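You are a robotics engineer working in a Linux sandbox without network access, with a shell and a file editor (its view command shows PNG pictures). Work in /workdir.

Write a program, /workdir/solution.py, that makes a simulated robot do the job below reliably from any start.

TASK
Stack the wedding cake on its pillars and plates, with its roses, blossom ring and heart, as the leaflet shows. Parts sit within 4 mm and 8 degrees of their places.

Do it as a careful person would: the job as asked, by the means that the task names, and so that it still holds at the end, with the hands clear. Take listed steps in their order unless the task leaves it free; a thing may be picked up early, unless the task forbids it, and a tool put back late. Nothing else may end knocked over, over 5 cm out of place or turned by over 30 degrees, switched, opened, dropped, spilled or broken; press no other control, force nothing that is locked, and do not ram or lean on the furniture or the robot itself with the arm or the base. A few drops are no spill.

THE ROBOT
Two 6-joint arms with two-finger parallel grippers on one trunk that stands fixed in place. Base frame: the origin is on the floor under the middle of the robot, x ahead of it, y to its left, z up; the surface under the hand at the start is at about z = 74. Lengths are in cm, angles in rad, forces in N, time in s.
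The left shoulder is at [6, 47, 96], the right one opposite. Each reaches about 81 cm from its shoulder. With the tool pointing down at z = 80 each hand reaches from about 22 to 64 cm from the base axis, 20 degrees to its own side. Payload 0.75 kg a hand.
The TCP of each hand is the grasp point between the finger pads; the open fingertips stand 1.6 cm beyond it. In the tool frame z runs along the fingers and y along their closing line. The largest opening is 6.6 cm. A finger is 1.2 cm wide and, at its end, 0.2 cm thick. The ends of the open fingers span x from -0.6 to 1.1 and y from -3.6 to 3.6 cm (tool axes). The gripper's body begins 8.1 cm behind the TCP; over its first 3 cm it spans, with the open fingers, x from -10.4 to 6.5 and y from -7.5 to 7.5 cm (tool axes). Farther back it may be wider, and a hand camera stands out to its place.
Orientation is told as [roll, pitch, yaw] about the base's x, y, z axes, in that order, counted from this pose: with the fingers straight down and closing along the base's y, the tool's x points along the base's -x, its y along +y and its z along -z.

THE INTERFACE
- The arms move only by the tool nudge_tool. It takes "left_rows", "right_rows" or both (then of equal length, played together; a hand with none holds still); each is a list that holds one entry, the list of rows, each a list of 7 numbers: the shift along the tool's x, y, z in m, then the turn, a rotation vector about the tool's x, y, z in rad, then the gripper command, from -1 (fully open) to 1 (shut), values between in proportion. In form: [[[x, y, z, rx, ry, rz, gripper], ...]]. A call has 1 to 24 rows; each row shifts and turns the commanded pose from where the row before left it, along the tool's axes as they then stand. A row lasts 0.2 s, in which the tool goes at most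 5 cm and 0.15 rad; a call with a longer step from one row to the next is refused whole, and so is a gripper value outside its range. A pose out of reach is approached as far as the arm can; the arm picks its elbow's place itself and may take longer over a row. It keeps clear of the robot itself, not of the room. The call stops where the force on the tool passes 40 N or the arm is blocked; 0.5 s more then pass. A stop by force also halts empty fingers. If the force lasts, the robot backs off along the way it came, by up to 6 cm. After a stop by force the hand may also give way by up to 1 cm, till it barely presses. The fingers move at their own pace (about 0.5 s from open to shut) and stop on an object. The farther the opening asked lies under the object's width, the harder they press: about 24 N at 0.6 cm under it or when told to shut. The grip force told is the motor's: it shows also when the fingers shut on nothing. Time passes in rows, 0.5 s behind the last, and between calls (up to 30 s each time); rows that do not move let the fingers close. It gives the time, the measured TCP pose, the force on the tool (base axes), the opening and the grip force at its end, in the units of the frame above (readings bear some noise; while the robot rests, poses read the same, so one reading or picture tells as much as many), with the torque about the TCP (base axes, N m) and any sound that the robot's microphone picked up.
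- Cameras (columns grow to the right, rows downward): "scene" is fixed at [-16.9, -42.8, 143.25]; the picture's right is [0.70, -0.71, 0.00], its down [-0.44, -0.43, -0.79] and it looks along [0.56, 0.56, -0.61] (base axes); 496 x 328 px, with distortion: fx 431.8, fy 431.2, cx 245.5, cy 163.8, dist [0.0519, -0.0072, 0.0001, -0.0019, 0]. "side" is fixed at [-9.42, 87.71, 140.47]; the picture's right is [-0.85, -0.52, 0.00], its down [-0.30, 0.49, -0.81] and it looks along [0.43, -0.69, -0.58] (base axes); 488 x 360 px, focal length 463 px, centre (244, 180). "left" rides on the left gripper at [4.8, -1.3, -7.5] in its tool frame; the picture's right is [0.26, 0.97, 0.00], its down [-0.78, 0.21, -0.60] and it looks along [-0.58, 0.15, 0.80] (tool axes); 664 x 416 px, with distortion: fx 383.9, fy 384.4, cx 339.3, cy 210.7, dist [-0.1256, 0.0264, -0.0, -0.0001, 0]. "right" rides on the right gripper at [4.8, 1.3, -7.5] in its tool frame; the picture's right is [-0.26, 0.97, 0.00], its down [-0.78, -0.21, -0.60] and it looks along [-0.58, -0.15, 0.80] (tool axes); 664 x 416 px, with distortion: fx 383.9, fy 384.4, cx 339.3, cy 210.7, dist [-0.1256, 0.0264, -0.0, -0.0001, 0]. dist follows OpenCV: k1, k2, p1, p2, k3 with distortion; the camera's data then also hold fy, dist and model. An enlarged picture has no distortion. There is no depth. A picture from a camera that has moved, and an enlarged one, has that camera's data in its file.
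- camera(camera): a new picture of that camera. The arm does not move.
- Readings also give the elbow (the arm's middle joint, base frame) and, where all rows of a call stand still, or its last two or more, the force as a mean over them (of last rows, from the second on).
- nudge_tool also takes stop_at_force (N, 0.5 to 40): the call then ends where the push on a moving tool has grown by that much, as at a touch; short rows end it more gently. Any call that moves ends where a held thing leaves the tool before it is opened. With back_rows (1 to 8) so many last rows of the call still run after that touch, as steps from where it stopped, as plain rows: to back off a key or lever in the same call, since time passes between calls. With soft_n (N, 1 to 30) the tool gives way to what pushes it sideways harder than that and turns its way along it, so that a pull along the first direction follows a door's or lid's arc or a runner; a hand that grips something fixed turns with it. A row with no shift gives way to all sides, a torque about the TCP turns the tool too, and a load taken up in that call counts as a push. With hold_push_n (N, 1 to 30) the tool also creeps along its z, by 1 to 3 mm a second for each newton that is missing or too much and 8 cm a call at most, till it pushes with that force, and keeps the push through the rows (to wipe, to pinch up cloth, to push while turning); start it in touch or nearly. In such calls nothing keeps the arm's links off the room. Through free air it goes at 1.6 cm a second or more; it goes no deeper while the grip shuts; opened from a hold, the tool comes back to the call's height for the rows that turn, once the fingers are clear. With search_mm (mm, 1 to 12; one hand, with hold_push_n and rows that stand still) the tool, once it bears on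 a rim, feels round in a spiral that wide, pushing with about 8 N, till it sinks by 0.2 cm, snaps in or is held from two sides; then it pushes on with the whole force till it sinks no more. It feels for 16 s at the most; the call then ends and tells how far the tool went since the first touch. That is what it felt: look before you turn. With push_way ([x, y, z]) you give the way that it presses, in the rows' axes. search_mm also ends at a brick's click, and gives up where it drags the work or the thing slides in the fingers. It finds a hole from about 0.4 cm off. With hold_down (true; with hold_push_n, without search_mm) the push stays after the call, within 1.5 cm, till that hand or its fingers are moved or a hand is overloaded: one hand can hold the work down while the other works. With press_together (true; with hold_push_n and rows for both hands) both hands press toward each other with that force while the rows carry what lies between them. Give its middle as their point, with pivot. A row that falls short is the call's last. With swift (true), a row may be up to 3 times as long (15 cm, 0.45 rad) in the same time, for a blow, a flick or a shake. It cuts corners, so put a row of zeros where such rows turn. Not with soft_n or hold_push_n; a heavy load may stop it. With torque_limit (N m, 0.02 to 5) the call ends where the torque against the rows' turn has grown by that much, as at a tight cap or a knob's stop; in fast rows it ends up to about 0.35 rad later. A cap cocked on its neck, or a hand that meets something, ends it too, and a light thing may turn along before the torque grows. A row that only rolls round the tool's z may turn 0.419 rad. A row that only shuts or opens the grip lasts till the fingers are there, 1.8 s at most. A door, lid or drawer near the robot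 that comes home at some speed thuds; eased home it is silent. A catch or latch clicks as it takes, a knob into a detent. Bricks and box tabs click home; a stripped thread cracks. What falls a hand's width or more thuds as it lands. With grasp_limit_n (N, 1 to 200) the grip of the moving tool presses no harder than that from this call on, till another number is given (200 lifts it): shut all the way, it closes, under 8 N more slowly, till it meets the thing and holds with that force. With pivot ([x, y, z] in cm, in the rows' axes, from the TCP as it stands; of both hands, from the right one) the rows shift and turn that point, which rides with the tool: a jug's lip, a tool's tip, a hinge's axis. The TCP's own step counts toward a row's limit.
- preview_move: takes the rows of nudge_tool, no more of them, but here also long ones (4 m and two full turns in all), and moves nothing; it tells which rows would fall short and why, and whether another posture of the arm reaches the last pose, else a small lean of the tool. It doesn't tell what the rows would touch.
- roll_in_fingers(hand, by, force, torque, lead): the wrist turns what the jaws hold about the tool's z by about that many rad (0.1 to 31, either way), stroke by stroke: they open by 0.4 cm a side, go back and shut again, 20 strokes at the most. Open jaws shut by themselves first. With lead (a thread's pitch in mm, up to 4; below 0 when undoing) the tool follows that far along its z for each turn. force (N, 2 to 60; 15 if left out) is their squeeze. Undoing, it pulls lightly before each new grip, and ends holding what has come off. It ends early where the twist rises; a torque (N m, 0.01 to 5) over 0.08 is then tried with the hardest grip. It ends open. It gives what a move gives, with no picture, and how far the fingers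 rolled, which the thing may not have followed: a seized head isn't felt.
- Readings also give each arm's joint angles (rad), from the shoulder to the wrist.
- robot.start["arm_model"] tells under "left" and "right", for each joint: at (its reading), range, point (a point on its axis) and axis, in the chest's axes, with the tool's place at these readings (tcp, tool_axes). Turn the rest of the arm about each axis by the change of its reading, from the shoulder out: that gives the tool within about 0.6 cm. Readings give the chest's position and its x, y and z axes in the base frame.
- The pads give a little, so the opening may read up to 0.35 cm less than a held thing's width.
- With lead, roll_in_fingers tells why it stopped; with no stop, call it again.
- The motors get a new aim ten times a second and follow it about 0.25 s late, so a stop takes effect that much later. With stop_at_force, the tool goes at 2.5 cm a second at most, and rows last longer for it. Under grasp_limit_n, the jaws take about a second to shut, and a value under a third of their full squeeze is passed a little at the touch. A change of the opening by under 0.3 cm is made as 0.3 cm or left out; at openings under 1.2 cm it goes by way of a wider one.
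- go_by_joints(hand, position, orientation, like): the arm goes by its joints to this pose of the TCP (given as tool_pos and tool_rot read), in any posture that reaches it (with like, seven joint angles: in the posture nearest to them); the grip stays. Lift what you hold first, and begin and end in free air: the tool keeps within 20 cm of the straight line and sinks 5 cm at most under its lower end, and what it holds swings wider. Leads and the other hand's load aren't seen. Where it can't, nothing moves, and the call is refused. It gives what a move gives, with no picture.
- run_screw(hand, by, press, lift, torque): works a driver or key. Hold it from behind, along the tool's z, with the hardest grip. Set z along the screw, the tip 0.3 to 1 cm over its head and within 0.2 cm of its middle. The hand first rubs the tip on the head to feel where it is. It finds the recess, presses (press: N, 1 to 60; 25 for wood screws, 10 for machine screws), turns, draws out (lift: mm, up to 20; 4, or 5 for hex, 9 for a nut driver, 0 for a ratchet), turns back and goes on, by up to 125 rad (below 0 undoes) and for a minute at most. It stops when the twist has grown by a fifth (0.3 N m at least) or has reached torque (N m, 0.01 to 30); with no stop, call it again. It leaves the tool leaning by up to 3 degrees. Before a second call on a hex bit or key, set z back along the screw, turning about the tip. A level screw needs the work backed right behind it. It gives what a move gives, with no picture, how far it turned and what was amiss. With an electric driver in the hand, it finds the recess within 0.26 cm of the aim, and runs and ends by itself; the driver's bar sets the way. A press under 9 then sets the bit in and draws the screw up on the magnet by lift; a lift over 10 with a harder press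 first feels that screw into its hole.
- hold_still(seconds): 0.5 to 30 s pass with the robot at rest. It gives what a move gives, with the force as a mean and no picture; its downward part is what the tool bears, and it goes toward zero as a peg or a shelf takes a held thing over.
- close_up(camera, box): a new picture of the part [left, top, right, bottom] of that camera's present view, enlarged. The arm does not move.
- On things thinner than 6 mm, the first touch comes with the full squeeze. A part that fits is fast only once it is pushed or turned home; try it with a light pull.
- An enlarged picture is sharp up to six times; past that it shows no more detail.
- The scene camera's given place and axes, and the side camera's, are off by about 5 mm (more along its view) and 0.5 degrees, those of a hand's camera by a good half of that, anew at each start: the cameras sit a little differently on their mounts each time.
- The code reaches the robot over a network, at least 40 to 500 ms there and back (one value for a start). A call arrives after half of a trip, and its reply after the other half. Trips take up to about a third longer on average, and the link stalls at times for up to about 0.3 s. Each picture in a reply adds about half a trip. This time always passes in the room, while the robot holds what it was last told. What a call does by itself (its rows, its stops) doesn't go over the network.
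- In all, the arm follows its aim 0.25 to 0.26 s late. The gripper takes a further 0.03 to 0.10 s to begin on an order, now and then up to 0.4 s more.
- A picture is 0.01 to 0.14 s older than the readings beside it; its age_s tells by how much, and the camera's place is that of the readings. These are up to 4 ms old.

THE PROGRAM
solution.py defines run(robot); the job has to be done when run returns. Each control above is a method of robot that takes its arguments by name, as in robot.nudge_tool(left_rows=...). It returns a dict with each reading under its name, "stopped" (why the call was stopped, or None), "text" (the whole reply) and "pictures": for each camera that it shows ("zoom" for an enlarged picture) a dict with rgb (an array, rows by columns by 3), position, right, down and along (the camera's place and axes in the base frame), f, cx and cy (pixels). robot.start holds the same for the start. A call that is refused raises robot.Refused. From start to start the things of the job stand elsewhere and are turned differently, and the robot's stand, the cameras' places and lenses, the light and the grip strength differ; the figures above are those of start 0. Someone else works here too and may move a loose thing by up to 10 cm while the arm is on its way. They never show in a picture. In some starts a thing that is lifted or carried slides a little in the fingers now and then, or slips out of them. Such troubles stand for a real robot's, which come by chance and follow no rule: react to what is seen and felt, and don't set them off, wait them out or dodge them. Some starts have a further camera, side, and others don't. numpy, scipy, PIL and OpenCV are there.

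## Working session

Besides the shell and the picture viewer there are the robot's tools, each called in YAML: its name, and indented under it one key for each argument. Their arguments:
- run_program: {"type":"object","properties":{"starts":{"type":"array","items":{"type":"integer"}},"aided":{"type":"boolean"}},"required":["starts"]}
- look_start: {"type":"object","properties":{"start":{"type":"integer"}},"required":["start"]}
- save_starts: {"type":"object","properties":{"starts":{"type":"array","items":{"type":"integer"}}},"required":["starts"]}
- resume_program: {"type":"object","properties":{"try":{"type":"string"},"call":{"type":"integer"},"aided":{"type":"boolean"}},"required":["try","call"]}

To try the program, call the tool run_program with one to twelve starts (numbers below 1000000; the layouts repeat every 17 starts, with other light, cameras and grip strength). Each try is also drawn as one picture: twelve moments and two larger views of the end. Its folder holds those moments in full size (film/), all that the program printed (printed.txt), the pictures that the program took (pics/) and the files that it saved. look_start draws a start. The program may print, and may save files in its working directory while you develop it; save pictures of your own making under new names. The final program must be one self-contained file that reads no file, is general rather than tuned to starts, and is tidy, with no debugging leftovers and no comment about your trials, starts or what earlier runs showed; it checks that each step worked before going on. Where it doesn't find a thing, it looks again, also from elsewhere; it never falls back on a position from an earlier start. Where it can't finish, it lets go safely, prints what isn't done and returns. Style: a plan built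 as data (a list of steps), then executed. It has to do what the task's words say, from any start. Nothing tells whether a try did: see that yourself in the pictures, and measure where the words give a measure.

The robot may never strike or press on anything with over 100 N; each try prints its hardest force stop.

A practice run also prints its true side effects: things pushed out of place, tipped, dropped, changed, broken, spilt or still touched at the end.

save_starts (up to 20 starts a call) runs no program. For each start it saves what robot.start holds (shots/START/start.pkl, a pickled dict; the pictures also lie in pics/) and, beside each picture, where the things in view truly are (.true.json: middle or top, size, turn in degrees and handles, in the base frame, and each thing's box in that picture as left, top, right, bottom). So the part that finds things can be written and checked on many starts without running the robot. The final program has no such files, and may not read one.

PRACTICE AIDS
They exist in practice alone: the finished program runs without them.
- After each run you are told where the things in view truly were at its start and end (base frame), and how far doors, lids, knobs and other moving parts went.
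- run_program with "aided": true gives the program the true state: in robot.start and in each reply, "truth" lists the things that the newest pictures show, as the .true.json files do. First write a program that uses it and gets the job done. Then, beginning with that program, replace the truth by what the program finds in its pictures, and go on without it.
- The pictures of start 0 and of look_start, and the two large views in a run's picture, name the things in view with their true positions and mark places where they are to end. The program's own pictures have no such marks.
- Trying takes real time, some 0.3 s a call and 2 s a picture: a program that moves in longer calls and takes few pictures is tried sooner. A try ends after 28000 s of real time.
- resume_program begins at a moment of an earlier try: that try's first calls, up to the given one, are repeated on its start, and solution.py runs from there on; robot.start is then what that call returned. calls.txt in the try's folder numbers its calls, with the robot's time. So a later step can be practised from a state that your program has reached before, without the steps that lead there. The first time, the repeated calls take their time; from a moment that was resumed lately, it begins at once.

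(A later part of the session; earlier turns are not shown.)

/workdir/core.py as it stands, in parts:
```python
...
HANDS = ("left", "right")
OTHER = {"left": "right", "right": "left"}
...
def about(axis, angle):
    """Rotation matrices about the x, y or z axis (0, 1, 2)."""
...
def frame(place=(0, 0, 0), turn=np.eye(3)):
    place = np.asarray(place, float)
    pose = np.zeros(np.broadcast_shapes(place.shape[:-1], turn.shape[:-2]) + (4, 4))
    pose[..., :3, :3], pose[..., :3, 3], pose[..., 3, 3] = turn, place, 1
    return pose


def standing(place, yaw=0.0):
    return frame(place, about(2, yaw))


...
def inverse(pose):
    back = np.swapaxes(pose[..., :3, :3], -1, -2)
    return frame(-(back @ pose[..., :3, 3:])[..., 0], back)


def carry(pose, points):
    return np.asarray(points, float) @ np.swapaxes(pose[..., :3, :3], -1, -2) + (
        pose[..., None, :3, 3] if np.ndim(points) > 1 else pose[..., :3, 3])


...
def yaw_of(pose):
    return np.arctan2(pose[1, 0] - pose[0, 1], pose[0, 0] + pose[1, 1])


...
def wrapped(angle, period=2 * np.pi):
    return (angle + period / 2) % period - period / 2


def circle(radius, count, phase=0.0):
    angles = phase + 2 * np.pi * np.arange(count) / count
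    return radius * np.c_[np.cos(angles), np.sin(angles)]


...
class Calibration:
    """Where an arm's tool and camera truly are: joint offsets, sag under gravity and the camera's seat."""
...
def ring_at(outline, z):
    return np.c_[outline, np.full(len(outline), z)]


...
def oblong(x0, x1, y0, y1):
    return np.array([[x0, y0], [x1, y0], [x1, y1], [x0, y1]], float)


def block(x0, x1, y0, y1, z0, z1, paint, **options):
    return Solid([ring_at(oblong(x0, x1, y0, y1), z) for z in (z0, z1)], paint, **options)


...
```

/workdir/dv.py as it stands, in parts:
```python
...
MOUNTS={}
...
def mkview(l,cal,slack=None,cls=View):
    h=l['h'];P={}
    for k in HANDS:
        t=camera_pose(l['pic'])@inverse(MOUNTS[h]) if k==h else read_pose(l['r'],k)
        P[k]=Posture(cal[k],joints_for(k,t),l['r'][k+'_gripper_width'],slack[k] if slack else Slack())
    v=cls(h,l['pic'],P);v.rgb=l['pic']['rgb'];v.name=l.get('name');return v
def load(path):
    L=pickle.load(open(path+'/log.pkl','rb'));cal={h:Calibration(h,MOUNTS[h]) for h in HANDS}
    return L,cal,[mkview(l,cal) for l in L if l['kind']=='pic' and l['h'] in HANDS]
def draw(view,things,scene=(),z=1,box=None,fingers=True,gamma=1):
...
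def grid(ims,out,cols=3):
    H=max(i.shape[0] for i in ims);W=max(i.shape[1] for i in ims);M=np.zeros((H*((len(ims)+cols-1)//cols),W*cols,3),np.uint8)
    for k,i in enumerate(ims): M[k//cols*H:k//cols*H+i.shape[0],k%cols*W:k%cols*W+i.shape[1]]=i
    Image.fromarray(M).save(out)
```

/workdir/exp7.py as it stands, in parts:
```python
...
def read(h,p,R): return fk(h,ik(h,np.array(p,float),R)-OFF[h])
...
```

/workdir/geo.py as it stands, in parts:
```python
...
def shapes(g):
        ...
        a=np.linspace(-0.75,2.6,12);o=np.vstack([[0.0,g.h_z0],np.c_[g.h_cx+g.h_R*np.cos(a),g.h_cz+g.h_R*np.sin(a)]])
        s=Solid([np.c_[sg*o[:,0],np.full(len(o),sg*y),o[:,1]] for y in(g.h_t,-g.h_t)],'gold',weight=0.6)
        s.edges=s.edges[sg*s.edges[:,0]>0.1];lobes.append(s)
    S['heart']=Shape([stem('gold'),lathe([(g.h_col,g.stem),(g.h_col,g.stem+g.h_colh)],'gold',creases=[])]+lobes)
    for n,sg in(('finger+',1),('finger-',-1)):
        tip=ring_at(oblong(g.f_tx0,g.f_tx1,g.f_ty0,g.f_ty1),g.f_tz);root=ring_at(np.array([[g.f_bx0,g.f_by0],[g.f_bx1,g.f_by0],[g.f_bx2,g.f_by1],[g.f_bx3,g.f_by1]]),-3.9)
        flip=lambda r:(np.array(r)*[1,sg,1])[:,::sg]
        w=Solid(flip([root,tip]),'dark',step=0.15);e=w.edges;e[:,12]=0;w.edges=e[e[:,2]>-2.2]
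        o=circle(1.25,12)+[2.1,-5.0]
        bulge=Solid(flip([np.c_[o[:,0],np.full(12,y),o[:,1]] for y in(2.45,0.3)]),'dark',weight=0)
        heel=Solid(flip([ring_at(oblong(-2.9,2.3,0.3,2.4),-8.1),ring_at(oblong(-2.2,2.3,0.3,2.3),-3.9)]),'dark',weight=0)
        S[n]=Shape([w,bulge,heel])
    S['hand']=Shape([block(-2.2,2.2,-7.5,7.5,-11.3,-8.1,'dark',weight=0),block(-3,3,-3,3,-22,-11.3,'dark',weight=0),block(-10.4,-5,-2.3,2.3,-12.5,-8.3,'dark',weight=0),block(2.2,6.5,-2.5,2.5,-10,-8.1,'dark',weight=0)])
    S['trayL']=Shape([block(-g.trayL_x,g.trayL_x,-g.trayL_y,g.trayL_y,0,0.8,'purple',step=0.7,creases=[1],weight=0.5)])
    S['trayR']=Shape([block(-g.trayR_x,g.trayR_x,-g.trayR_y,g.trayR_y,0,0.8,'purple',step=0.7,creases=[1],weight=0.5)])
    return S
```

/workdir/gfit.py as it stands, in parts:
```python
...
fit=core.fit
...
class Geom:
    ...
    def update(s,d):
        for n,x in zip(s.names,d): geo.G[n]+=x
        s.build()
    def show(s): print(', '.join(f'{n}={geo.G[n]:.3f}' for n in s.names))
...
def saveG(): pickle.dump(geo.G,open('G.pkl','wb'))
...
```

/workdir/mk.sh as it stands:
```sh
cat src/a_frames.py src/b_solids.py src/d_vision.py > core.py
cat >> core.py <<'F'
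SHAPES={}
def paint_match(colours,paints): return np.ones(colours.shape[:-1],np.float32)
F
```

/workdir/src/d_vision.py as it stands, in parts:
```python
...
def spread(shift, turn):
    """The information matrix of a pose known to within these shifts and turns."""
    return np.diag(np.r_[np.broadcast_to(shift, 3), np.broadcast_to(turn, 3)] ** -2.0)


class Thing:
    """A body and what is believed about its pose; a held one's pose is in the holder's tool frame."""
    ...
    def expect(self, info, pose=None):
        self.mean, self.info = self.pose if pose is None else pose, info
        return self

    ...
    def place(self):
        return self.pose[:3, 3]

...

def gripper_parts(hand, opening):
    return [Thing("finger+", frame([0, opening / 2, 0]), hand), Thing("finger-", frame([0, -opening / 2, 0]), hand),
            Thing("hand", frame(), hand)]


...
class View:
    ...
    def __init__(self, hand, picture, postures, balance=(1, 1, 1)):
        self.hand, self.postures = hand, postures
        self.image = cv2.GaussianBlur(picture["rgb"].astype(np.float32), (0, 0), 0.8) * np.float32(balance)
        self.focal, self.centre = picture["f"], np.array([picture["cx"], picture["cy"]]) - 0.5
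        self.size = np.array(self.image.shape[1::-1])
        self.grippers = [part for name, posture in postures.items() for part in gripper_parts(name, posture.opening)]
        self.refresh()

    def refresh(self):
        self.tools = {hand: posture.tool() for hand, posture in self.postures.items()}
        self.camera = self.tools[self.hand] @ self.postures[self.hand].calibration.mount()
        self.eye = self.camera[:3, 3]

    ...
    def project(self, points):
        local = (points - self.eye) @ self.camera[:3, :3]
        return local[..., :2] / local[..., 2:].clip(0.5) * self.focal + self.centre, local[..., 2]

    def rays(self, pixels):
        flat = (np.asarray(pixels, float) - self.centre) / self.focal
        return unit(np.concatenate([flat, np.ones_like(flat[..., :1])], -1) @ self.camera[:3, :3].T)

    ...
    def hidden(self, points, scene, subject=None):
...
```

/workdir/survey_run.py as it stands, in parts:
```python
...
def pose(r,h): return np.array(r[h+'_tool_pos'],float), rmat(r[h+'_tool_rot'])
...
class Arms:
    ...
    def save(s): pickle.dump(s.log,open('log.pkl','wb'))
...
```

View /workdir/view/a.png

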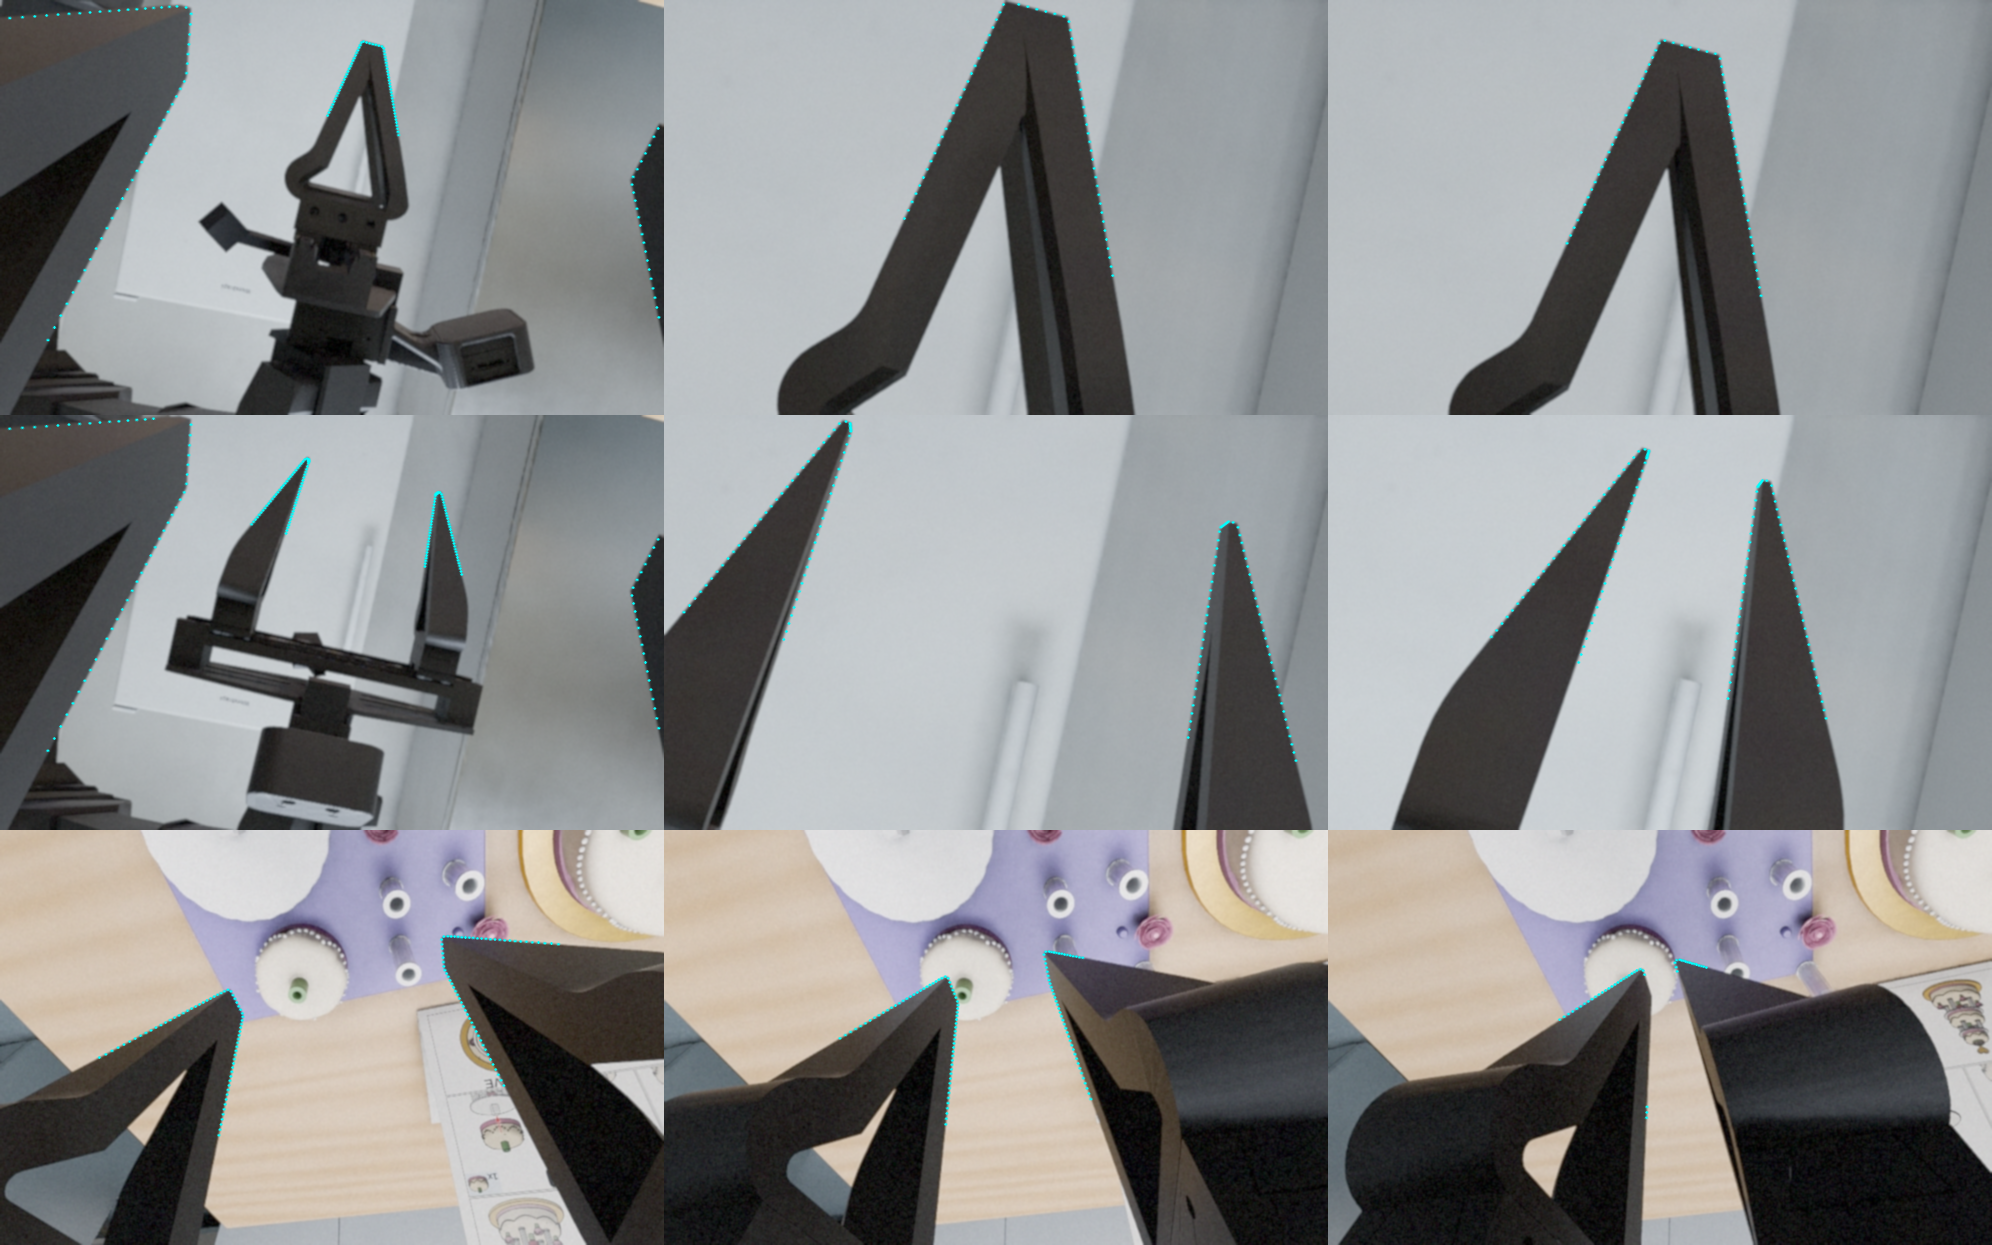

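```bash
cd /workdir; python3 - <<'E'
import re
s=open('geo.py').read()
s=s.replace("o=circle(1.25,12)+[2.1,-5.0]","o=circle(1.15,12)+[1.45,-5.15]").replace("for y in(2.45,0.3)","for y in(2.75,0.62)").replace("[ring_at(oblong(-2.9,2.3,0.3,2.4),-8.1),ring_at(oblong(-2.2,2.3,0.3,2.3),-3.9)]","[ring_at(oblong(-3.0,1.6,0.8,2.8),-8.1),ring_at(oblong(-2.3,1.6,0.55,2.7),-3.9)]")
open('geo.py','w').write(s)
E
cat > g2.py <<'E'
from gfit import *
cal={h:Calibration(h,MOUNTS[h]) for h in HANDS}
for h,v in pickle.load(open('cal7.pkl','rb')).items(): cal[h].values=v
L8=pickle.load(open('runs/008_start7/log.pkl','rb'))
W=[mkview(l,cal) for l in L8 if l['kind']=='pic' and (l['name'] or '')[:3] in('gri','own')]
def mask(v):
    px=np.dstack(np.meshgrid(np.arange(0,664,2),np.arange(0,415,2))).reshape(-1,2)
    m=v.hidden(v.eye+v.rays(px)*40,[]).reshape(208,332).astype(np.uint8)
    im=draw(v,[],gamma=0.6,fingers=False);cs,_=cv2.findContours(cv2.resize(m,(664,416),interpolation=0),cv2.RETR_LIST,cv2.CHAIN_APPROX_NONE)
    return cv2.drawContours(im,cs,-1,(255,0,0),1)
grid([mask(W[i]) for i in(0,2,4,6,8,9)],'view/a.png',3)
E
python3 g2.py
```

```text
(no output)
```

View /workdir/view/a.png

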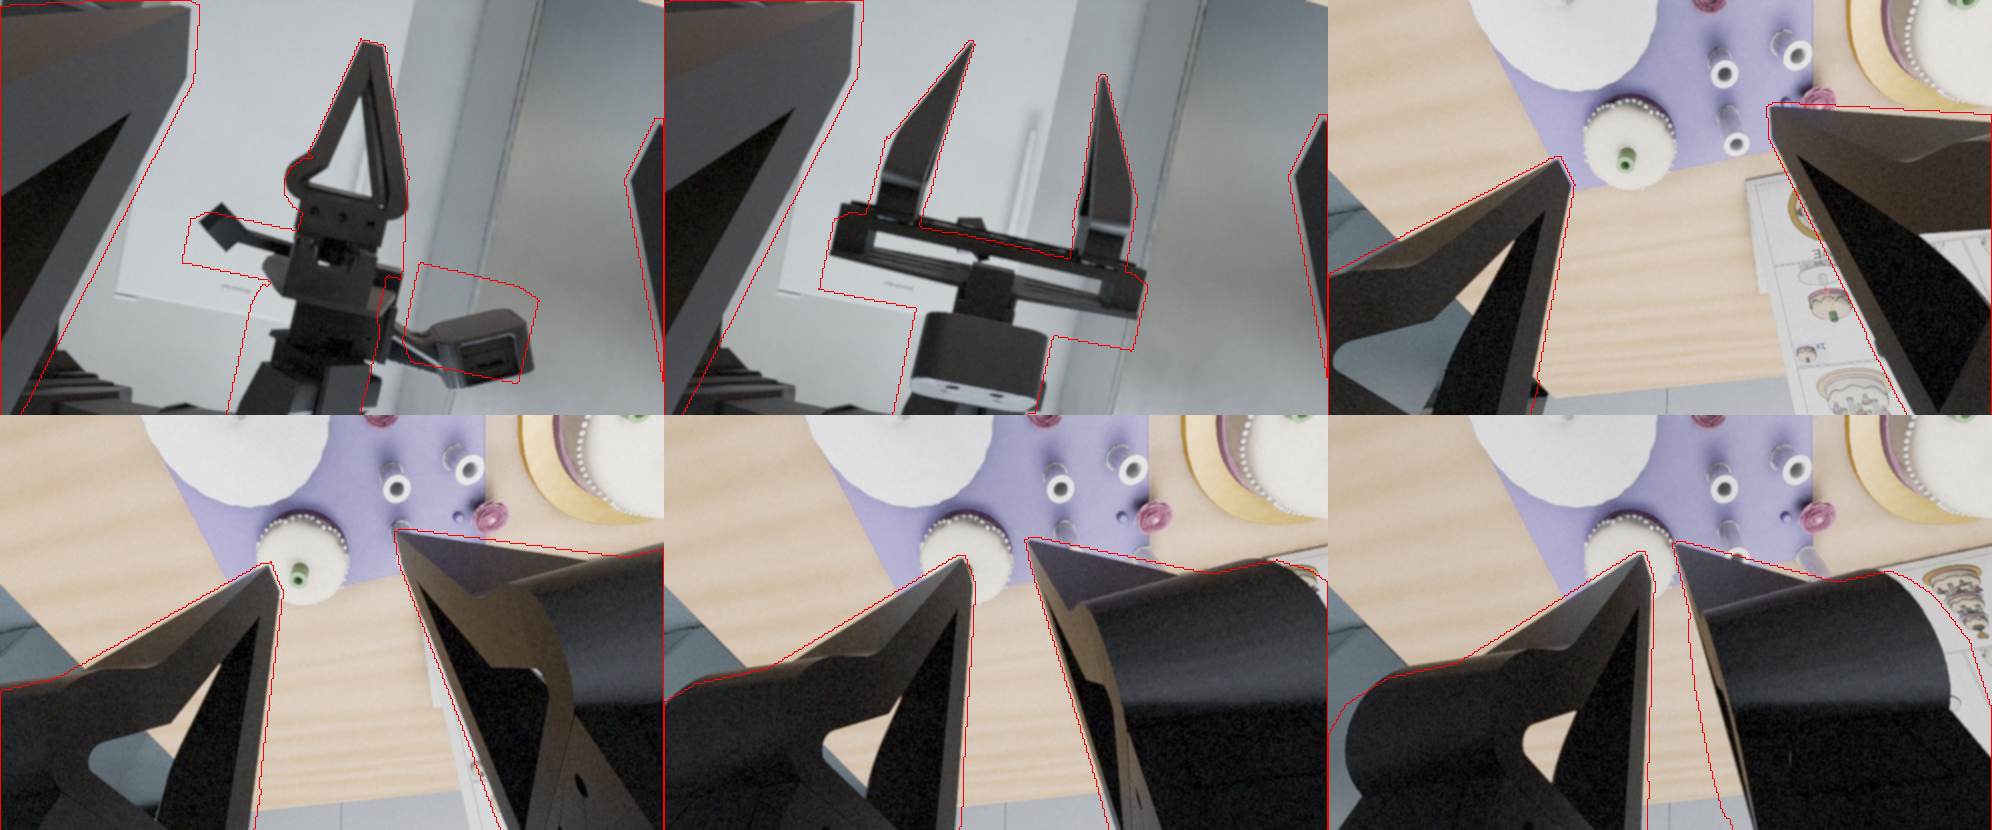

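```bash
cd /workdir; python3 - <<'E'
s=open('geo.py').read()
s=s.replace("for y in(2.75,0.62)","for y in(2.65,0.74)").replace("circle(1.15,12)+[1.45,-5.15]","circle(1.2,12)+[1.45,-5.15]")
s=s.replace("block(-2.2,2.2,-7.5,7.5,-11.3,-8.1,","block(-2.2,2.2,-7.5,7.5,-10.5,-7.5,").replace("block(-3,3,-3,3,-22,-11.3,","block(-3.4,3.4,-3,3,-22,-8.5,").replace("block(-10.4,-5,-2.3,2.3,-12.5,-8.3,","block(-10.4,-3.4,-2.3,2.3,-13,-9.3,").replace("block(2.2,6.5,-2.5,2.5,-10,-8.1,","block(2.2,6.5,-2.3,2.3,-9.5,-7.3,")
open('geo.py','w').write(s)
s=open('src/d_vision.py').read()
s=s.replace('''def gripper_parts(hand, opening):
    return [Thing("finger+", frame([0, opening / 2, 0]), hand), Thing("finger-", frame([0, -opening / 2, 0]), hand),
            Thing("hand", frame(), hand)]
''','''def fingers_of(hand, opening):
    return [Thing("finger+", frame([0, opening / 2, 0]), hand), Thing("finger-", frame([0, -opening / 2, 0]), hand)]
''').replace('''self.grippers = [part for name, posture in postures.items() for part in gripper_parts(name, posture.opening)]
''','''self.grippers = [finger for name, posture in postures.items() for finger in fingers_of(name, posture.opening)]
        self.grippers.append(Thing("hand", frame(), OTHER[hand]))
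''')
open('src/d_vision.py','w').write(s)
E
sh mk.sh; cat > g3.py <<'E'
from gfit import *
import json,glob
cal={h:Calibration(h,MOUNTS[h]) for h in HANDS}
for h,v in pickle.load(open('cal7.pkl','rb')).items(): cal[h].values=v
LL={l['name']:l for r in('007','008') for l in pickle.load(open(f'runs/{r}_start7/log.pkl','rb')) if l['kind']=='pic' and l['name']}
P=dict(lplate=('large',28.2,-27.1,74.8,0),pillar=('long',40.8,-16.5,74.8,0),pink=('pink',30.6,-16.5,74.85,0),red=('red',26.2,20,74.85,0),mid=('middle',41.6,45.6,74.8,None),heart=('heart',25,-16.5,75,np.pi/2),splate=('small',26.3,37.8,74.8,0),ring=('ring',24.2,27.4,74.8,0))
def setup(n):
    k,x,y,z,yaw=P[n];at=mkview(LL[n+'_at'],cal);h=at.hand
    V=[mkview(LL[n+'_'+s],cal) for s in('own','side','under')]
    for v in V:
        v.both=1
        for p in v.postures.values(): p.slack.info=spread(0.15,0.003)
    fit(V,[],calibrate=True,slide=0.6)
    for hh,v in pickle.load(open('cal7.pkl','rb')).items(): cal[hh].values=v
    best=None
    for yw in([yaw] if yaw is not None else np.arange(6)*np.pi/12):
      for pit in (0,-0.12,0.12,-0.25,0.25):
        T=inverse(at.tools[h])@standing([x,y,z],yw);T=frame([0.3,0,1.2],about(1,pit))@frame([-0.3,0,-1.2])@T
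        t=Thing(k,T,h).expect(spread(0.5,0.15))
        for v in V: v.refresh()
        fit(V,[t],loose=[t],slide=0.7,steady=True,reach=(0.4,0.3,0.2,0.12,0.08))
        if best is None or t.score>best.score: best=t
    return best,V
if __name__=='__main__':
    D={n:setup(n) for n in P}
    for n,(t,V) in D.items(): print(n,round(t.score,2),t.place,t.pose[:3,2])
    pickle.dump({n:t.pose for n,(t,V) in D.items()},open('held.pkl','wb'))
    grid([draw(D[n][1][i],[D[n][0]],gamma=0.6,fingers=False) for n in P for i in(1,2)],'view/a.png',4)
E
time python3 g3.py
```

```text
lplate 0.65 [ 0.58 -0.    3.25] [-0.22 -0.   -0.98]
pillar 0.56 [ 1.35 -0.03  5.12] [-0.17 -0.   -0.99]
pink 0.61 [ 0.91 -0.07  2.45] [-0.28  0.03 -0.96]
red 0.6 [0.92 0.26 3.21] [-0.22  0.   -0.98]
mid 0.4 [1.08 0.35 6.58] [-0.11 -0.02 -0.99]
heart 0.56 [-0.23  0.06  4.73] [ 0. -0. -1.]
splate 0.46 [0.26 0.13 3.41] [-0.09  0.   -1.  ]
ring 0.61 [0.44 0.16 1.83] [-0.01  0.   -1.  ]
real	0m6.224s
user	0m6.316s
sys	0m0.112s
```

```bash
cd /workdir; python3 -c "
from PIL import Image
i=Image.open('view/a.png');i.resize((i.width*3//4,i.height*3//4),Image.LANCZOS).save('view/a.png')"
```

```text
(no output)
```

View /workdir/view/a.png

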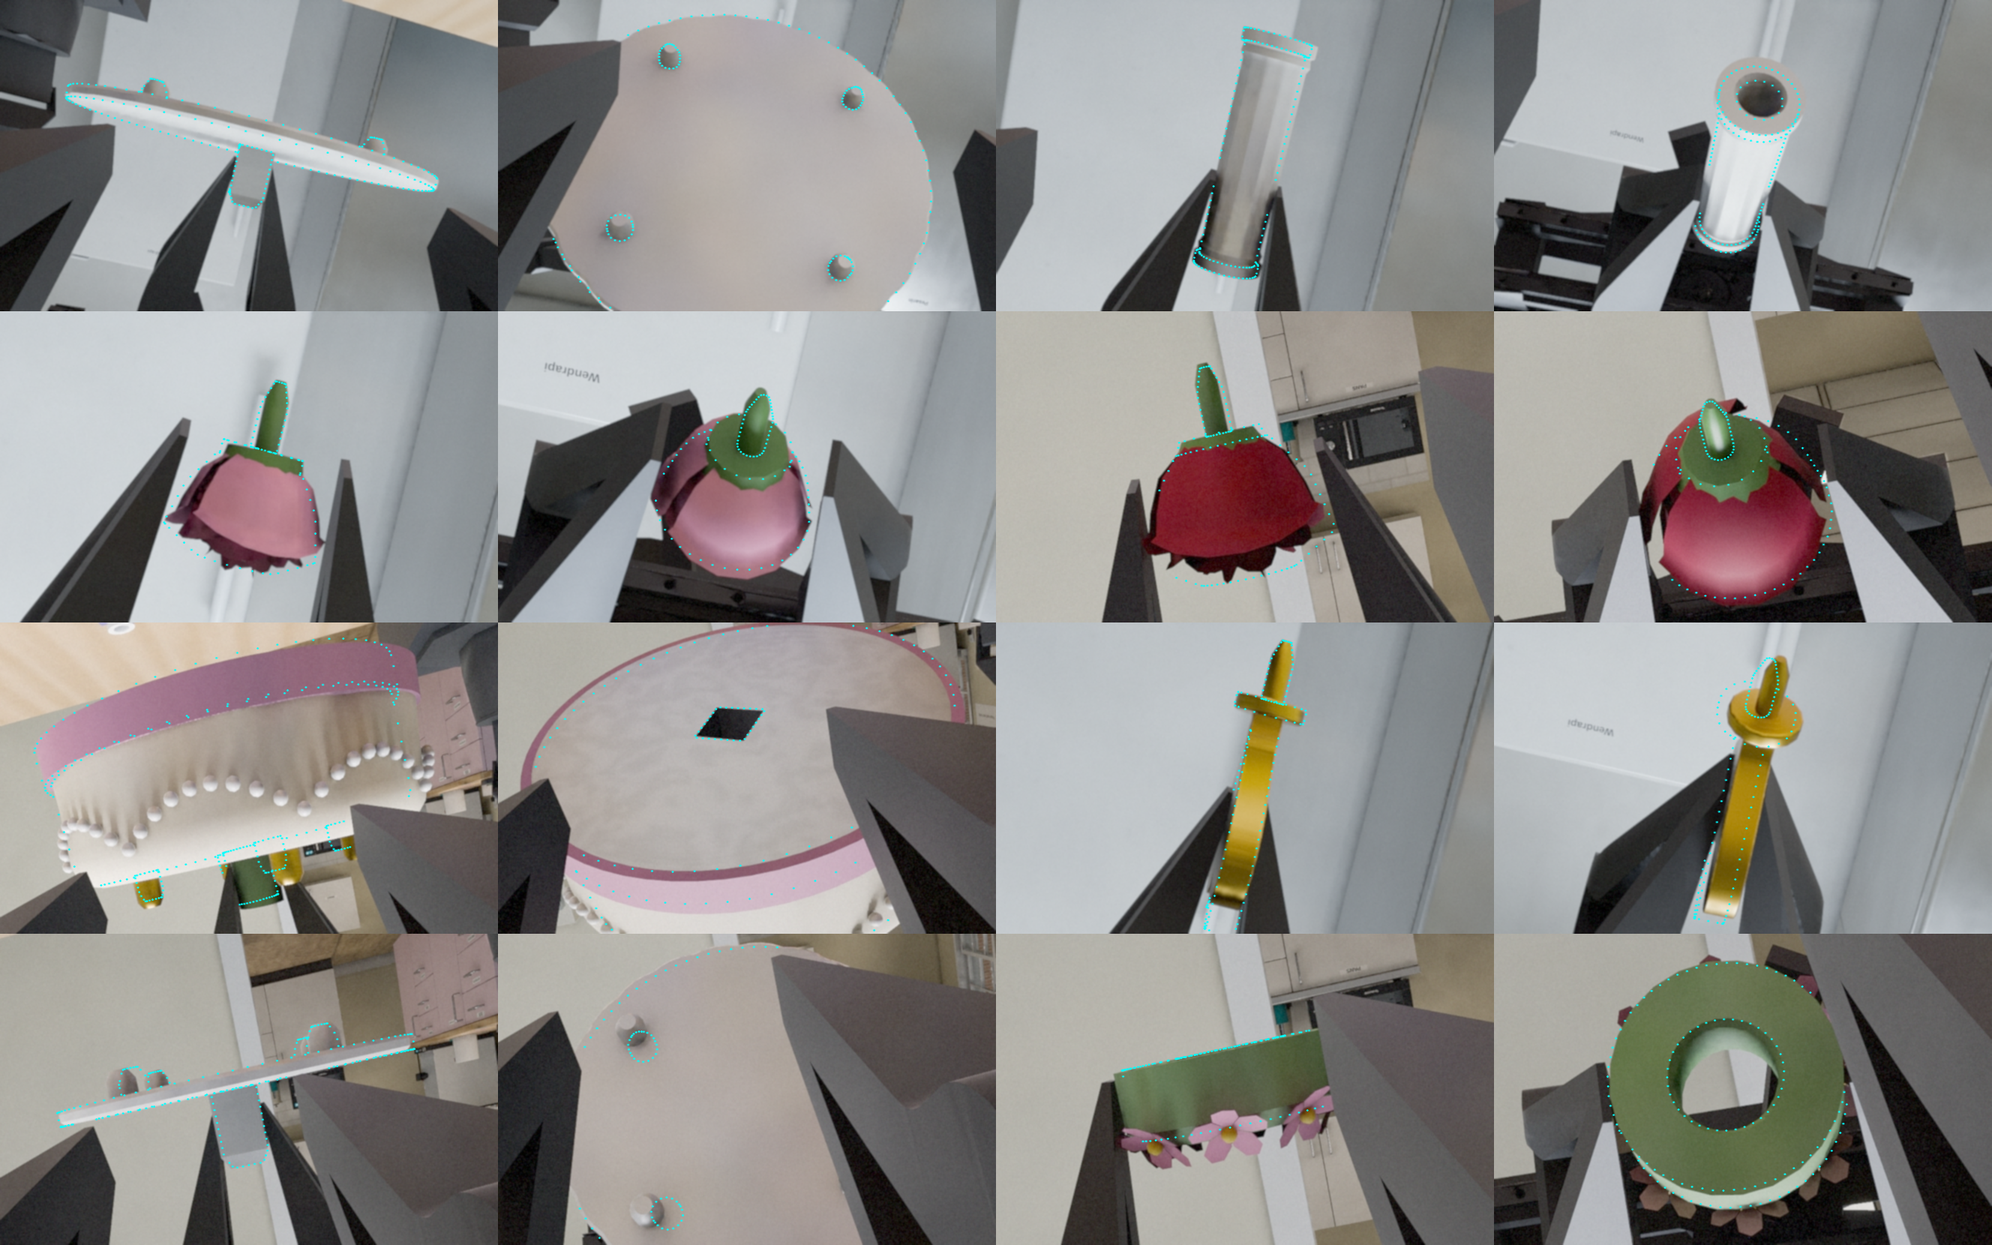

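```bash
cd /workdir; cat > g4.py <<'E'
from g3 import *
for c in cal.values():
    c.info=c.info*1e6;c.error=lambda:np.zeros(16)
geo.G.update(m_peg_R=3.85,m_top=4.6,h_cz=4.1);SHAPES.update(geo.shapes(geo.G))
names=dict(lplate='foot_h foot_r foot_tip foot_taper pl_t post post_tip post_ch lp_r',splate='sp_r m_peg_R',pillar='fl_r fl_h sh_r p_hole',pink='stem_r stem_tip stem_taper stem cal_r cal_h pk_r0 pk_r1 pk_r2 pk_z1 pk_z2',red='rd_cal rd_r0 rd_r1 rd_r2 rd_z1 rd_z2',mid='m_rib_r m_rib_z m_r m_top sq',ring='ring_r ring_hole ring_h',heart='h_col h_colh h_t')
D={}
for rep in range(2):
  for n in names:
    t,V=D[n]=setup(n);t.expect(spread(0.5,0.15))
    g=Geom(names[n].split(),0.15)
    for v in V:
        for p in v.postures.values(): p.slack.info=spread(0.2,0.004)
    fit(V,[t],loose=[t,g],calibrate=True,reach=(0.5,0.4,0.3,0.2,0.12,0.08,0.06,0.06),slide=0.4);print(n,round(t.score,2),t.place,end=' ');g.show()
saveG()
grid([cv2.resize(draw(D[n][1][i],[D[n][0]],gamma=0.6,fingers=False),None,fx=0.75,fy=0.75,interpolation=cv2.INTER_AREA) for n in P for i in(1,2)],'view/a.png',4)
E
time python3 g4.py
```

```text
lplate 0.75 [0.55 0.02 3.28] foot_h=0.771, foot_r=0.416, foot_tip=0.198, foot_taper=0.291, pl_t=0.288, post=0.713, post_tip=0.505, post_ch=0.428, lp_r=7.183
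splate 0.74 [0.18 0.01 3.42] sp_r=5.153, m_peg_R=3.847
pillar 0.72 [ 1.25 -0.01  5.26] fl_r=1.000, fl_h=0.004, sh_r=0.851, p_hole=0.580
pink 0.76 [0.77 0.   2.59] stem_r=0.204, stem_tip=0.102, stem_taper=0.331, stem=1.143, cal_r=0.660, cal_h=0.300, pk_r0=0.685, pk_r1=1.089, pk_r2=1.329, pk_z1=1.900, pk_z2=2.680
red 0.72 [0.67 0.01 3.22] rd_cal=0.664, rd_r0=0.812, rd_r1=1.322, rd_r2=1.588, rd_z1=2.055, rd_z2=2.959
mid 0.82 [ 0.71 -0.08  6.46] m_rib_r=6.204, m_rib_z=1.094, m_r=5.971, m_top=4.583, sq=0.740
ring 0.7 [ 0.22 -0.05  1.74] ring_r=1.881, ring_hole=0.908, ring_h=1.052
heart 0.81 [ 0.29 -0.02  4.6 ] h_col=0.667, h_colh=0.231, h_t=0.291
lplate 0.74 [0.55 0.02 3.28] foot_h=0.773, foot_r=0.416, foot_tip=0.195, foot_taper=0.288, pl_t=0.287, post=0.713, post_tip=0.505, post_ch=0.430, lp_r=7.184
splate 0.74 [0.18 0.01 3.42] sp_r=5.151, m_peg_R=3.846
pillar 0.72 [ 1.25 -0.01  5.25] fl_r=1.002, fl_h=0.004, sh_r=0.856, p_hole=0.581
pink 0.75 [0.77 0.01 2.59] stem_r=0.203, stem_tip=0.103, stem_taper=0.318, stem=1.141, cal_r=0.660, cal_h=0.300, pk_r0=0.676, pk_r1=1.088, pk_r2=1.327, pk_z1=1.905, pk_z2=2.688
red 0.71 [0.68 0.01 3.21] rd_cal=0.671, rd_r0=0.791, rd_r1=1.349, rd_r2=1.578, rd_z1=2.073, rd_z2=2.977
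mid 0.82 [ 0.71 -0.08  6.46] m_rib_r=6.207, m_rib_z=1.094, m_r=5.973, m_top=4.583, sq=0.740
ring 0.69 [ 0.22 -0.05  1.74] ring_r=1.882, ring_hole=0.909, ring_h=1.047
heart 0.81 [ 0.29 -0.02  4.6 ] h_col=0.667, h_colh=0.231, h_t=0.291
real	0m28.051s
user	0m28.142s
sys	0m0.124s
```

View /workdir/view/a.png

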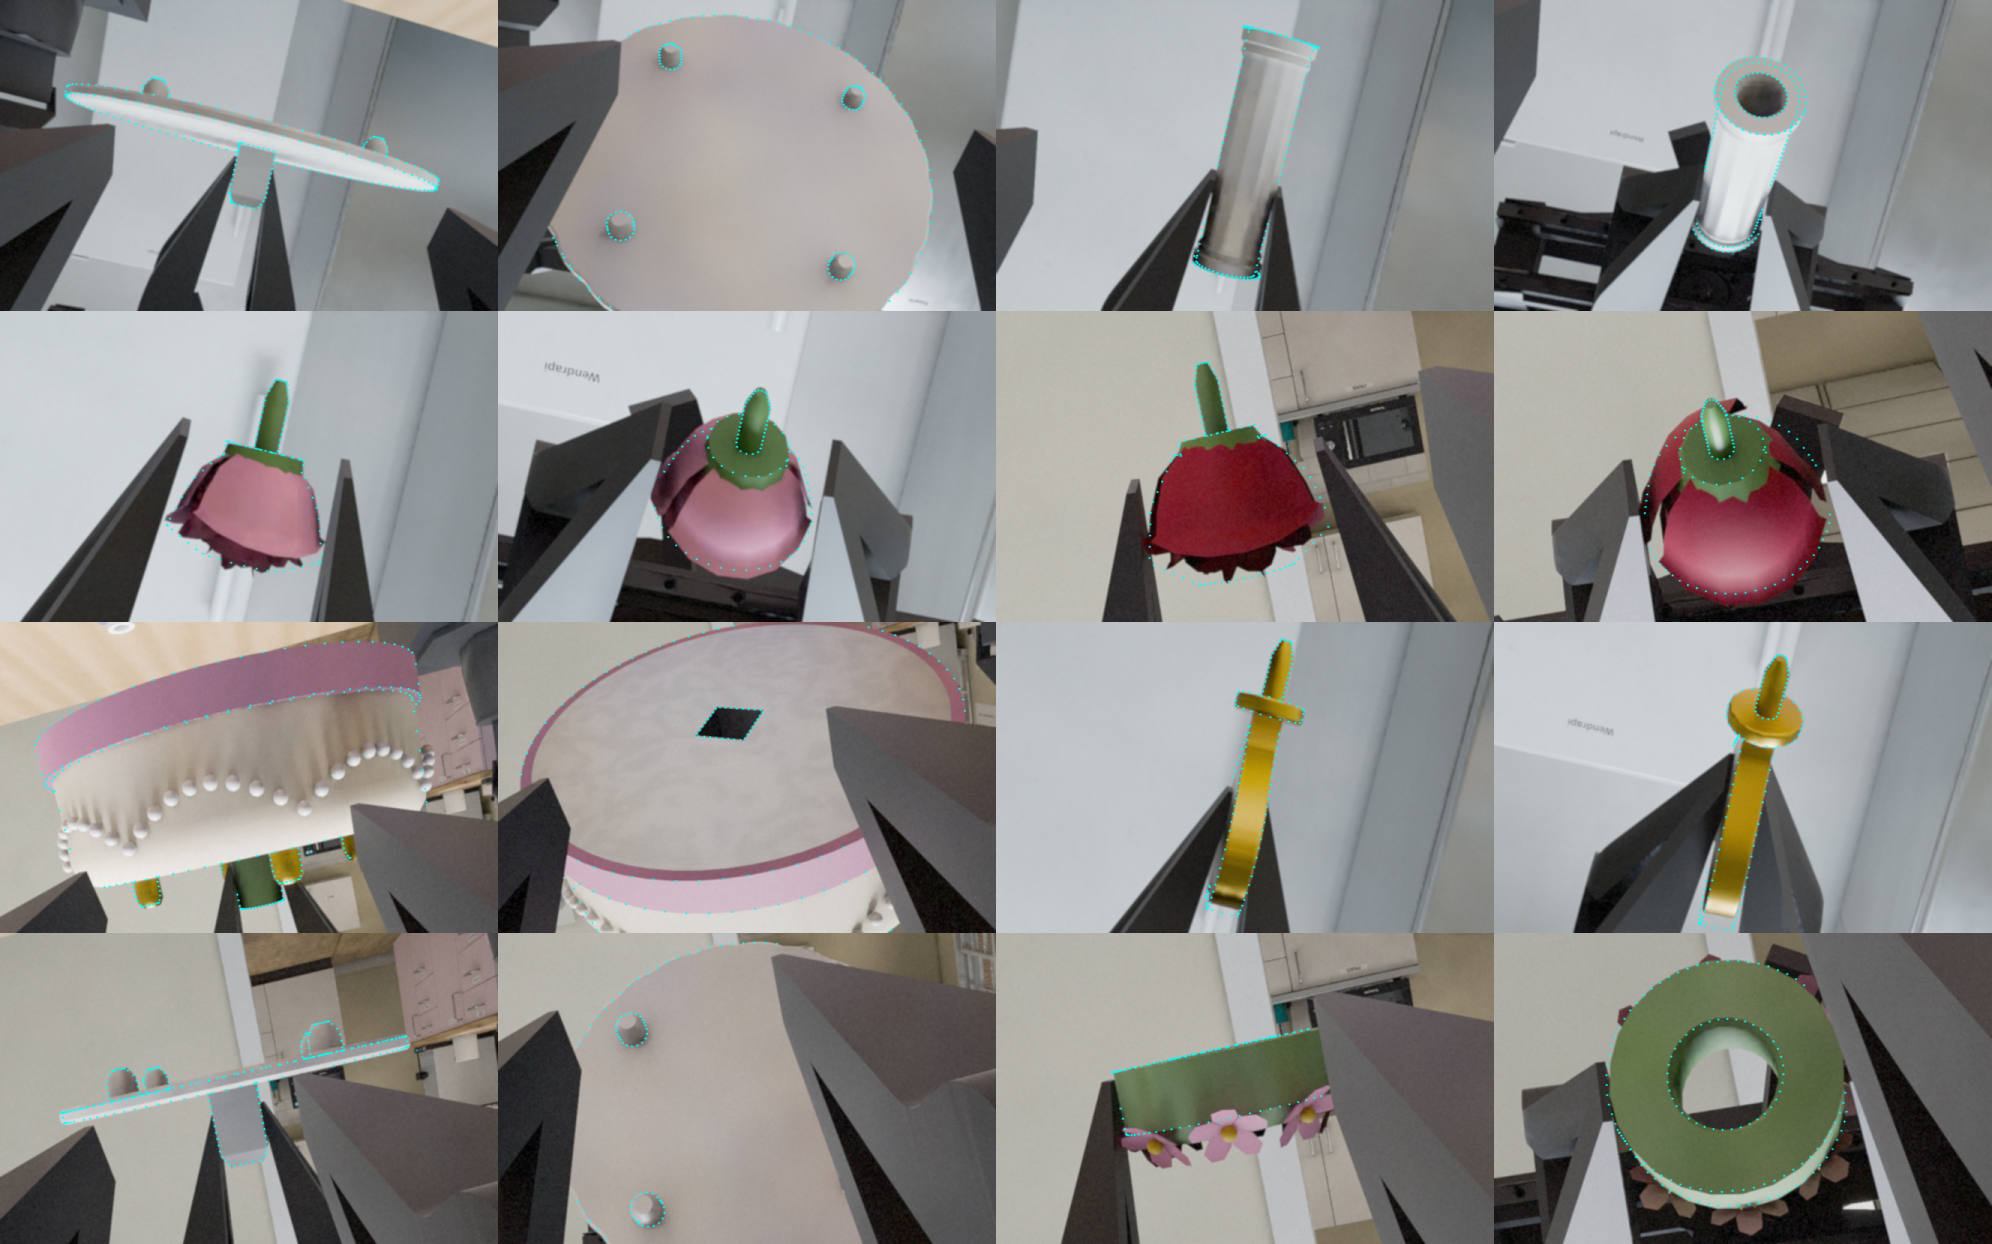

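```bash
cd /workdir; cat > c1.py <<'E'
from gfit import *
geo.G.update(fl_h=0.27,fl_r=0.99,sh_r=0.87,h_cz=3.9);SHAPES.update(geo.shapes(geo.G));saveG()
def white_balance(rgb):
    px=cv2.blur(rgb,(5,5)).reshape(-1,3).astype(float);low=px.min(1)
    w=px[(low>np.percentile(low,92))].mean(0);return w.mean()/w
FEAT=np.vstack([[0,0],circle(7.23,4),circle(5.25,4,np.pi/4)]);FZ=np.r_[7.5,[7.1]*4,[7.0]*4]
def spots(view):
    r,g,b=(view.image+8).transpose(2,0,1);s=r+g+b;out=[]
    for k,m in enumerate([(g-np.maximum(r,b))/s>0.02,((r-b)/s>0.12)&((g-b)/s>0.07)]):
        n,lab,st,c=cv2.connectedComponentsWithStats(cv2.morphologyEx(m.astype(np.uint8),cv2.MORPH_CLOSE,np.ones((3,3))))
        ok=(st[:,4]>25)&(st[:,4]<1500)&(st[:,2:4].max(1)<60);out.append(c[ok])
    return out
def findcake(view):
    G,Y=spots(view)
    def drop(px):
        r=view.rays(px.reshape(-1,2));return (view.eye+r*((81.2-view.eye[2])/r[:,2:].clip(None,-0.1)))[:,:2]
    g,y=drop(G),drop(Y);best=(0,None)
    for i,c in enumerate(g):
        for o in g:
            d=np.linalg.norm(o-c)
            if not 5.5<d<9.5: continue
            P=c+FEAT@about(2,np.arctan2(*(o-c)[::-1]))[:2,:2].T*d/7.23
            D=np.linalg.norm(P[:,None]-np.vstack([g,y]),axis=2);D[:5,len(g):]=9;D[5:,:len(g)]=9
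            sc=np.exp(-(D.min(1)/1.2)**2).sum()
            if sc>best[0]: best=(sc,D,c,np.arctan2(*(o-c)[::-1]))
    if best[0]<4.5: return None
    sc,D,c,a=best;ok=D.min(1)<1.5;yaw=wrapped(a,np.pi/2)
    return standing([*c,74],yaw),carry(standing([0,0,0],a-yaw),np.c_[FEAT,FZ])[ok],np.vstack([G,Y])[D.argmin(1)[ok]],sc
from scipy.optimize import least_squares
def calib(V,cal):
    cake=None;used=[]
    for v in V:
        v.refresh();f=findcake(v)
        if f is None: continue
        if cake is None: cake=Thing('bottom',f[0]).expect(spread([3,3,0.01],[0.001,0.001,0.1]))
        sl=v.postures[v.hand].slack;X=carry(cake.pose,f[1])
        def res(x):
            sl.twist=x;v.refresh();return np.r_[(v.project(X)[0]-f[2]).ravel(),x/[1,1,1,.03,.03,.03]]
        res(least_squares(res,np.zeros(6),loss='soft_l1').x);used.append(v)
        fit([v],[cake],loose=[],reach=(0.3,0.15),calibrate=False) if 0 else None
    fit(used,[cake],loose=[cake],calibrate=True,slide=0.5,reach=(0.4,0.3,0.2,0.12,0.08))
    for v in V: v.refresh()
    fit(V,[cake],loose=[cake],calibrate=True,reach=(0.3,0.2,0.12,0.08))
    return cake,len(used)
def prep(s):
    L,cal,V=load(f'runs/009_start{s}');bal={h:white_balance([v for v in V if v.hand==h][0].rgb) for h in HANDS}
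    for v in V: v.image*=np.float32(bal[v.hand])
    cake,n=calib(V,cal);return L,cal,V,cake,n,bal
if __name__=='__main__':
  for s in(0,1,2,3,4,5,9,10,11):
    t=time.time();L,cal,V,cake,n,bal=prep(s);c=L[0]['r']['truth'][0]
    print(s,n,round(time.time()-t,1),round(cake.score,2),cake.place[:2]-c['centre'][:2],round(np.degrees(yaw_of(cake.pose))-c['yaw']-90,1),bal['left'],bal['right'],np.std([v.postures[v.hand].slack.twist*[10,10,10,57,57,57] for v in V],0))
    for h in HANDS: print('   ',np.degrees(cal[h].values[:10]),cal[h].values[10:13],np.degrees(cal[h].values[13:]))
E
python3 c1.py
```

```text
0 12 1.7 0.69 [-0.01  0.36] 0.5 [0.99 1.   1.01] [0.99 1.   1.01] [0.27 0.37 0.38 0.07 0.06 0.05]
    [-0.89 -0.31  0.62  0.24  0.78 -0.23 -0.02 -0.   -0.13  0.26] [0.29 0.06 0.07] [ 0.13  0.11 -0.24]
    [ 0.64  0.1  -0.24 -0.03 -1.43 -1.46 -0.01 -0.01 -0.52 -0.42] [-0.08  0.22  0.11] [ 0.03 -0.1   0.19]
1 12 1.7 0.66 [-0.13  0.02] 0.0 [0.98 1.01 1.01] [0.96 1.   1.04] [0.36 0.31 0.34 0.05 0.05 0.05]
    [-0.09 -0.02  0.13 -0.34  0.78 -0.87 -0.02 -0.01 -0.11  0.13] [ 0.06 -0.11  0.07] [-0.29  0.02 -0.26]
    [ 0.6   0.42 -0.53 -1.41  0.61 -2.57 -0.01 -0.01 -0.52 -0.44] [ 0.42 -0.01 -0.75] [0.16 0.02 0.24]
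2 12 1.7 0.65 [-0.06 -0.01] -0.4 [0.99 1.   1.01] [0.99 1.   1.01] [0.41 0.45 0.36 0.06 0.09 0.08]
    [ 0.17 -0.45  0.43 -0.49 -0.31 -0.87  0.    0.    0.17  0.27] [-0.45 -0.13  0.57] [ 0.11  0.04 -0.06]
    [-1.04 -0.24  0.1   2.07  0.88 -1.46  0.   -0.   -0.57 -0.01] [ 0.08 -0.01 -0.5 ] [0.38 0.1  0.03]
3 12 1.7 0.69 [ 0.03 -0.06] -0.7 [0.98 1.   1.03] [0.97 1.   1.03] [0.39 0.42 0.26 0.05 0.06 0.05]
    [ 0.75 -0.16  0.17 -1.34 -0.46 -0.61 -0.01  0.    0.07  0.07] [-0.04 -0.02  0.05] [-0.16 -0.    0.03]
    [-1.06  0.26 -0.35  1.66  1.4  -1.86 -0.   -0.01 -0.68 -0.17] [ 0.46  0.12 -0.36] [0.26 0.33 0.06]
4 13 1.9 0.69 [-0.3  -0.23] -0.1 [0.97 1.   1.04] [0.97 1.   1.04] [0.54 1.04 0.65 0.1  0.06 0.06]
    [ 0.78  0.06  0.21 -0.25 -0.14 -4.38 -0.04 -0.02  0.04 -0.64] [ 0.59 -0.02 -0.45] [-0.11 -0.13 -0.14]
    [ 0.13  0.43 -0.01 -1.26  1.01  6.82 -0.01 -0.01 -0.74 -0.24] [-0.03  0.06 -0.18] [0.65 0.19 0.31]
5 12 1.8 0.71 [ 0.1  -0.67] -0.7 [0.98 1.   1.02] [0.95 1.   1.05] [0.48 0.47 0.39 0.07 0.08 0.08]
    [ 0.84  0.44 -0.19 -0.35 -1.26 -1.71 -0.03 -0.03 -0.24 -0.16] [-0.39  0.13  0.22] [-0.08 -0.03 -0.12]
    [ 1.02  0.32  0.15 -5.32  0.78 -0.64 -0.02 -0.01 -0.47 -0.38] [-0.09  0.44 -0.12] [0.12 0.12 0.11]
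9 12 1.8 0.71 [-0.92  0.38] 0.1 [1. 1. 1.] [0.92 1.01 1.07] [0.32 0.4  0.37 0.05 0.06 0.04]
    [ 1.08  0.1   0.33 -4.16  2.7  -3.43 -0.02 -0.    0.06  0.13] [-0.34 -0.1  -0.04] [-0.06 -0.03 -0.11]
    [-0.44 -0.17  0.07  1.98  2.19  0.35  0.   -0.   -0.6  -0.36] [-0.12 -0.03 -0.37] [ 0.02  0.25 -0.09]
10 13 1.9 0.72 [ 0.39 -0.07] -0.1 [0.97 1.01 1.02] [0.97 1.   1.03] [0.44 0.41 0.35 0.08 0.06 0.07]
    [ 1.32  0.4  -0.48 -3.25 -0.97  0.37 -0.02 -0.01  0.16 -0.08] [0.35 0.27 0.02] [0.06 0.13 0.08]
    [-1.26  0.01 -0.21  2.66 -0.23  0.26 -0.01 -0.01 -0.54 -0.46] [-0.62 -0.18  0.81] [0.23 0.07 0.25]
11 11 1.8 0.72 [-0.63  0.  ] -0.0 [0.98 0.99 1.03] [0.98 1.01 1.02] [0.33 0.35 0.37 0.06 0.08 0.05]
    [ 0.51  0.59 -0.41 -2.1   2.4   2.99 -0.02 -0.02  0.05  0.02] [-0.03  0.16  0.2 ] [-0.29  0.22  0.06]
    [ 0.62  0.16 -0.07 -1.39  1.45 -1.73 -0.01 -0.01 -0.48 -0.47] [ 0.66  0.18 -0.7 ] [0.27 0.41 0.39]
```

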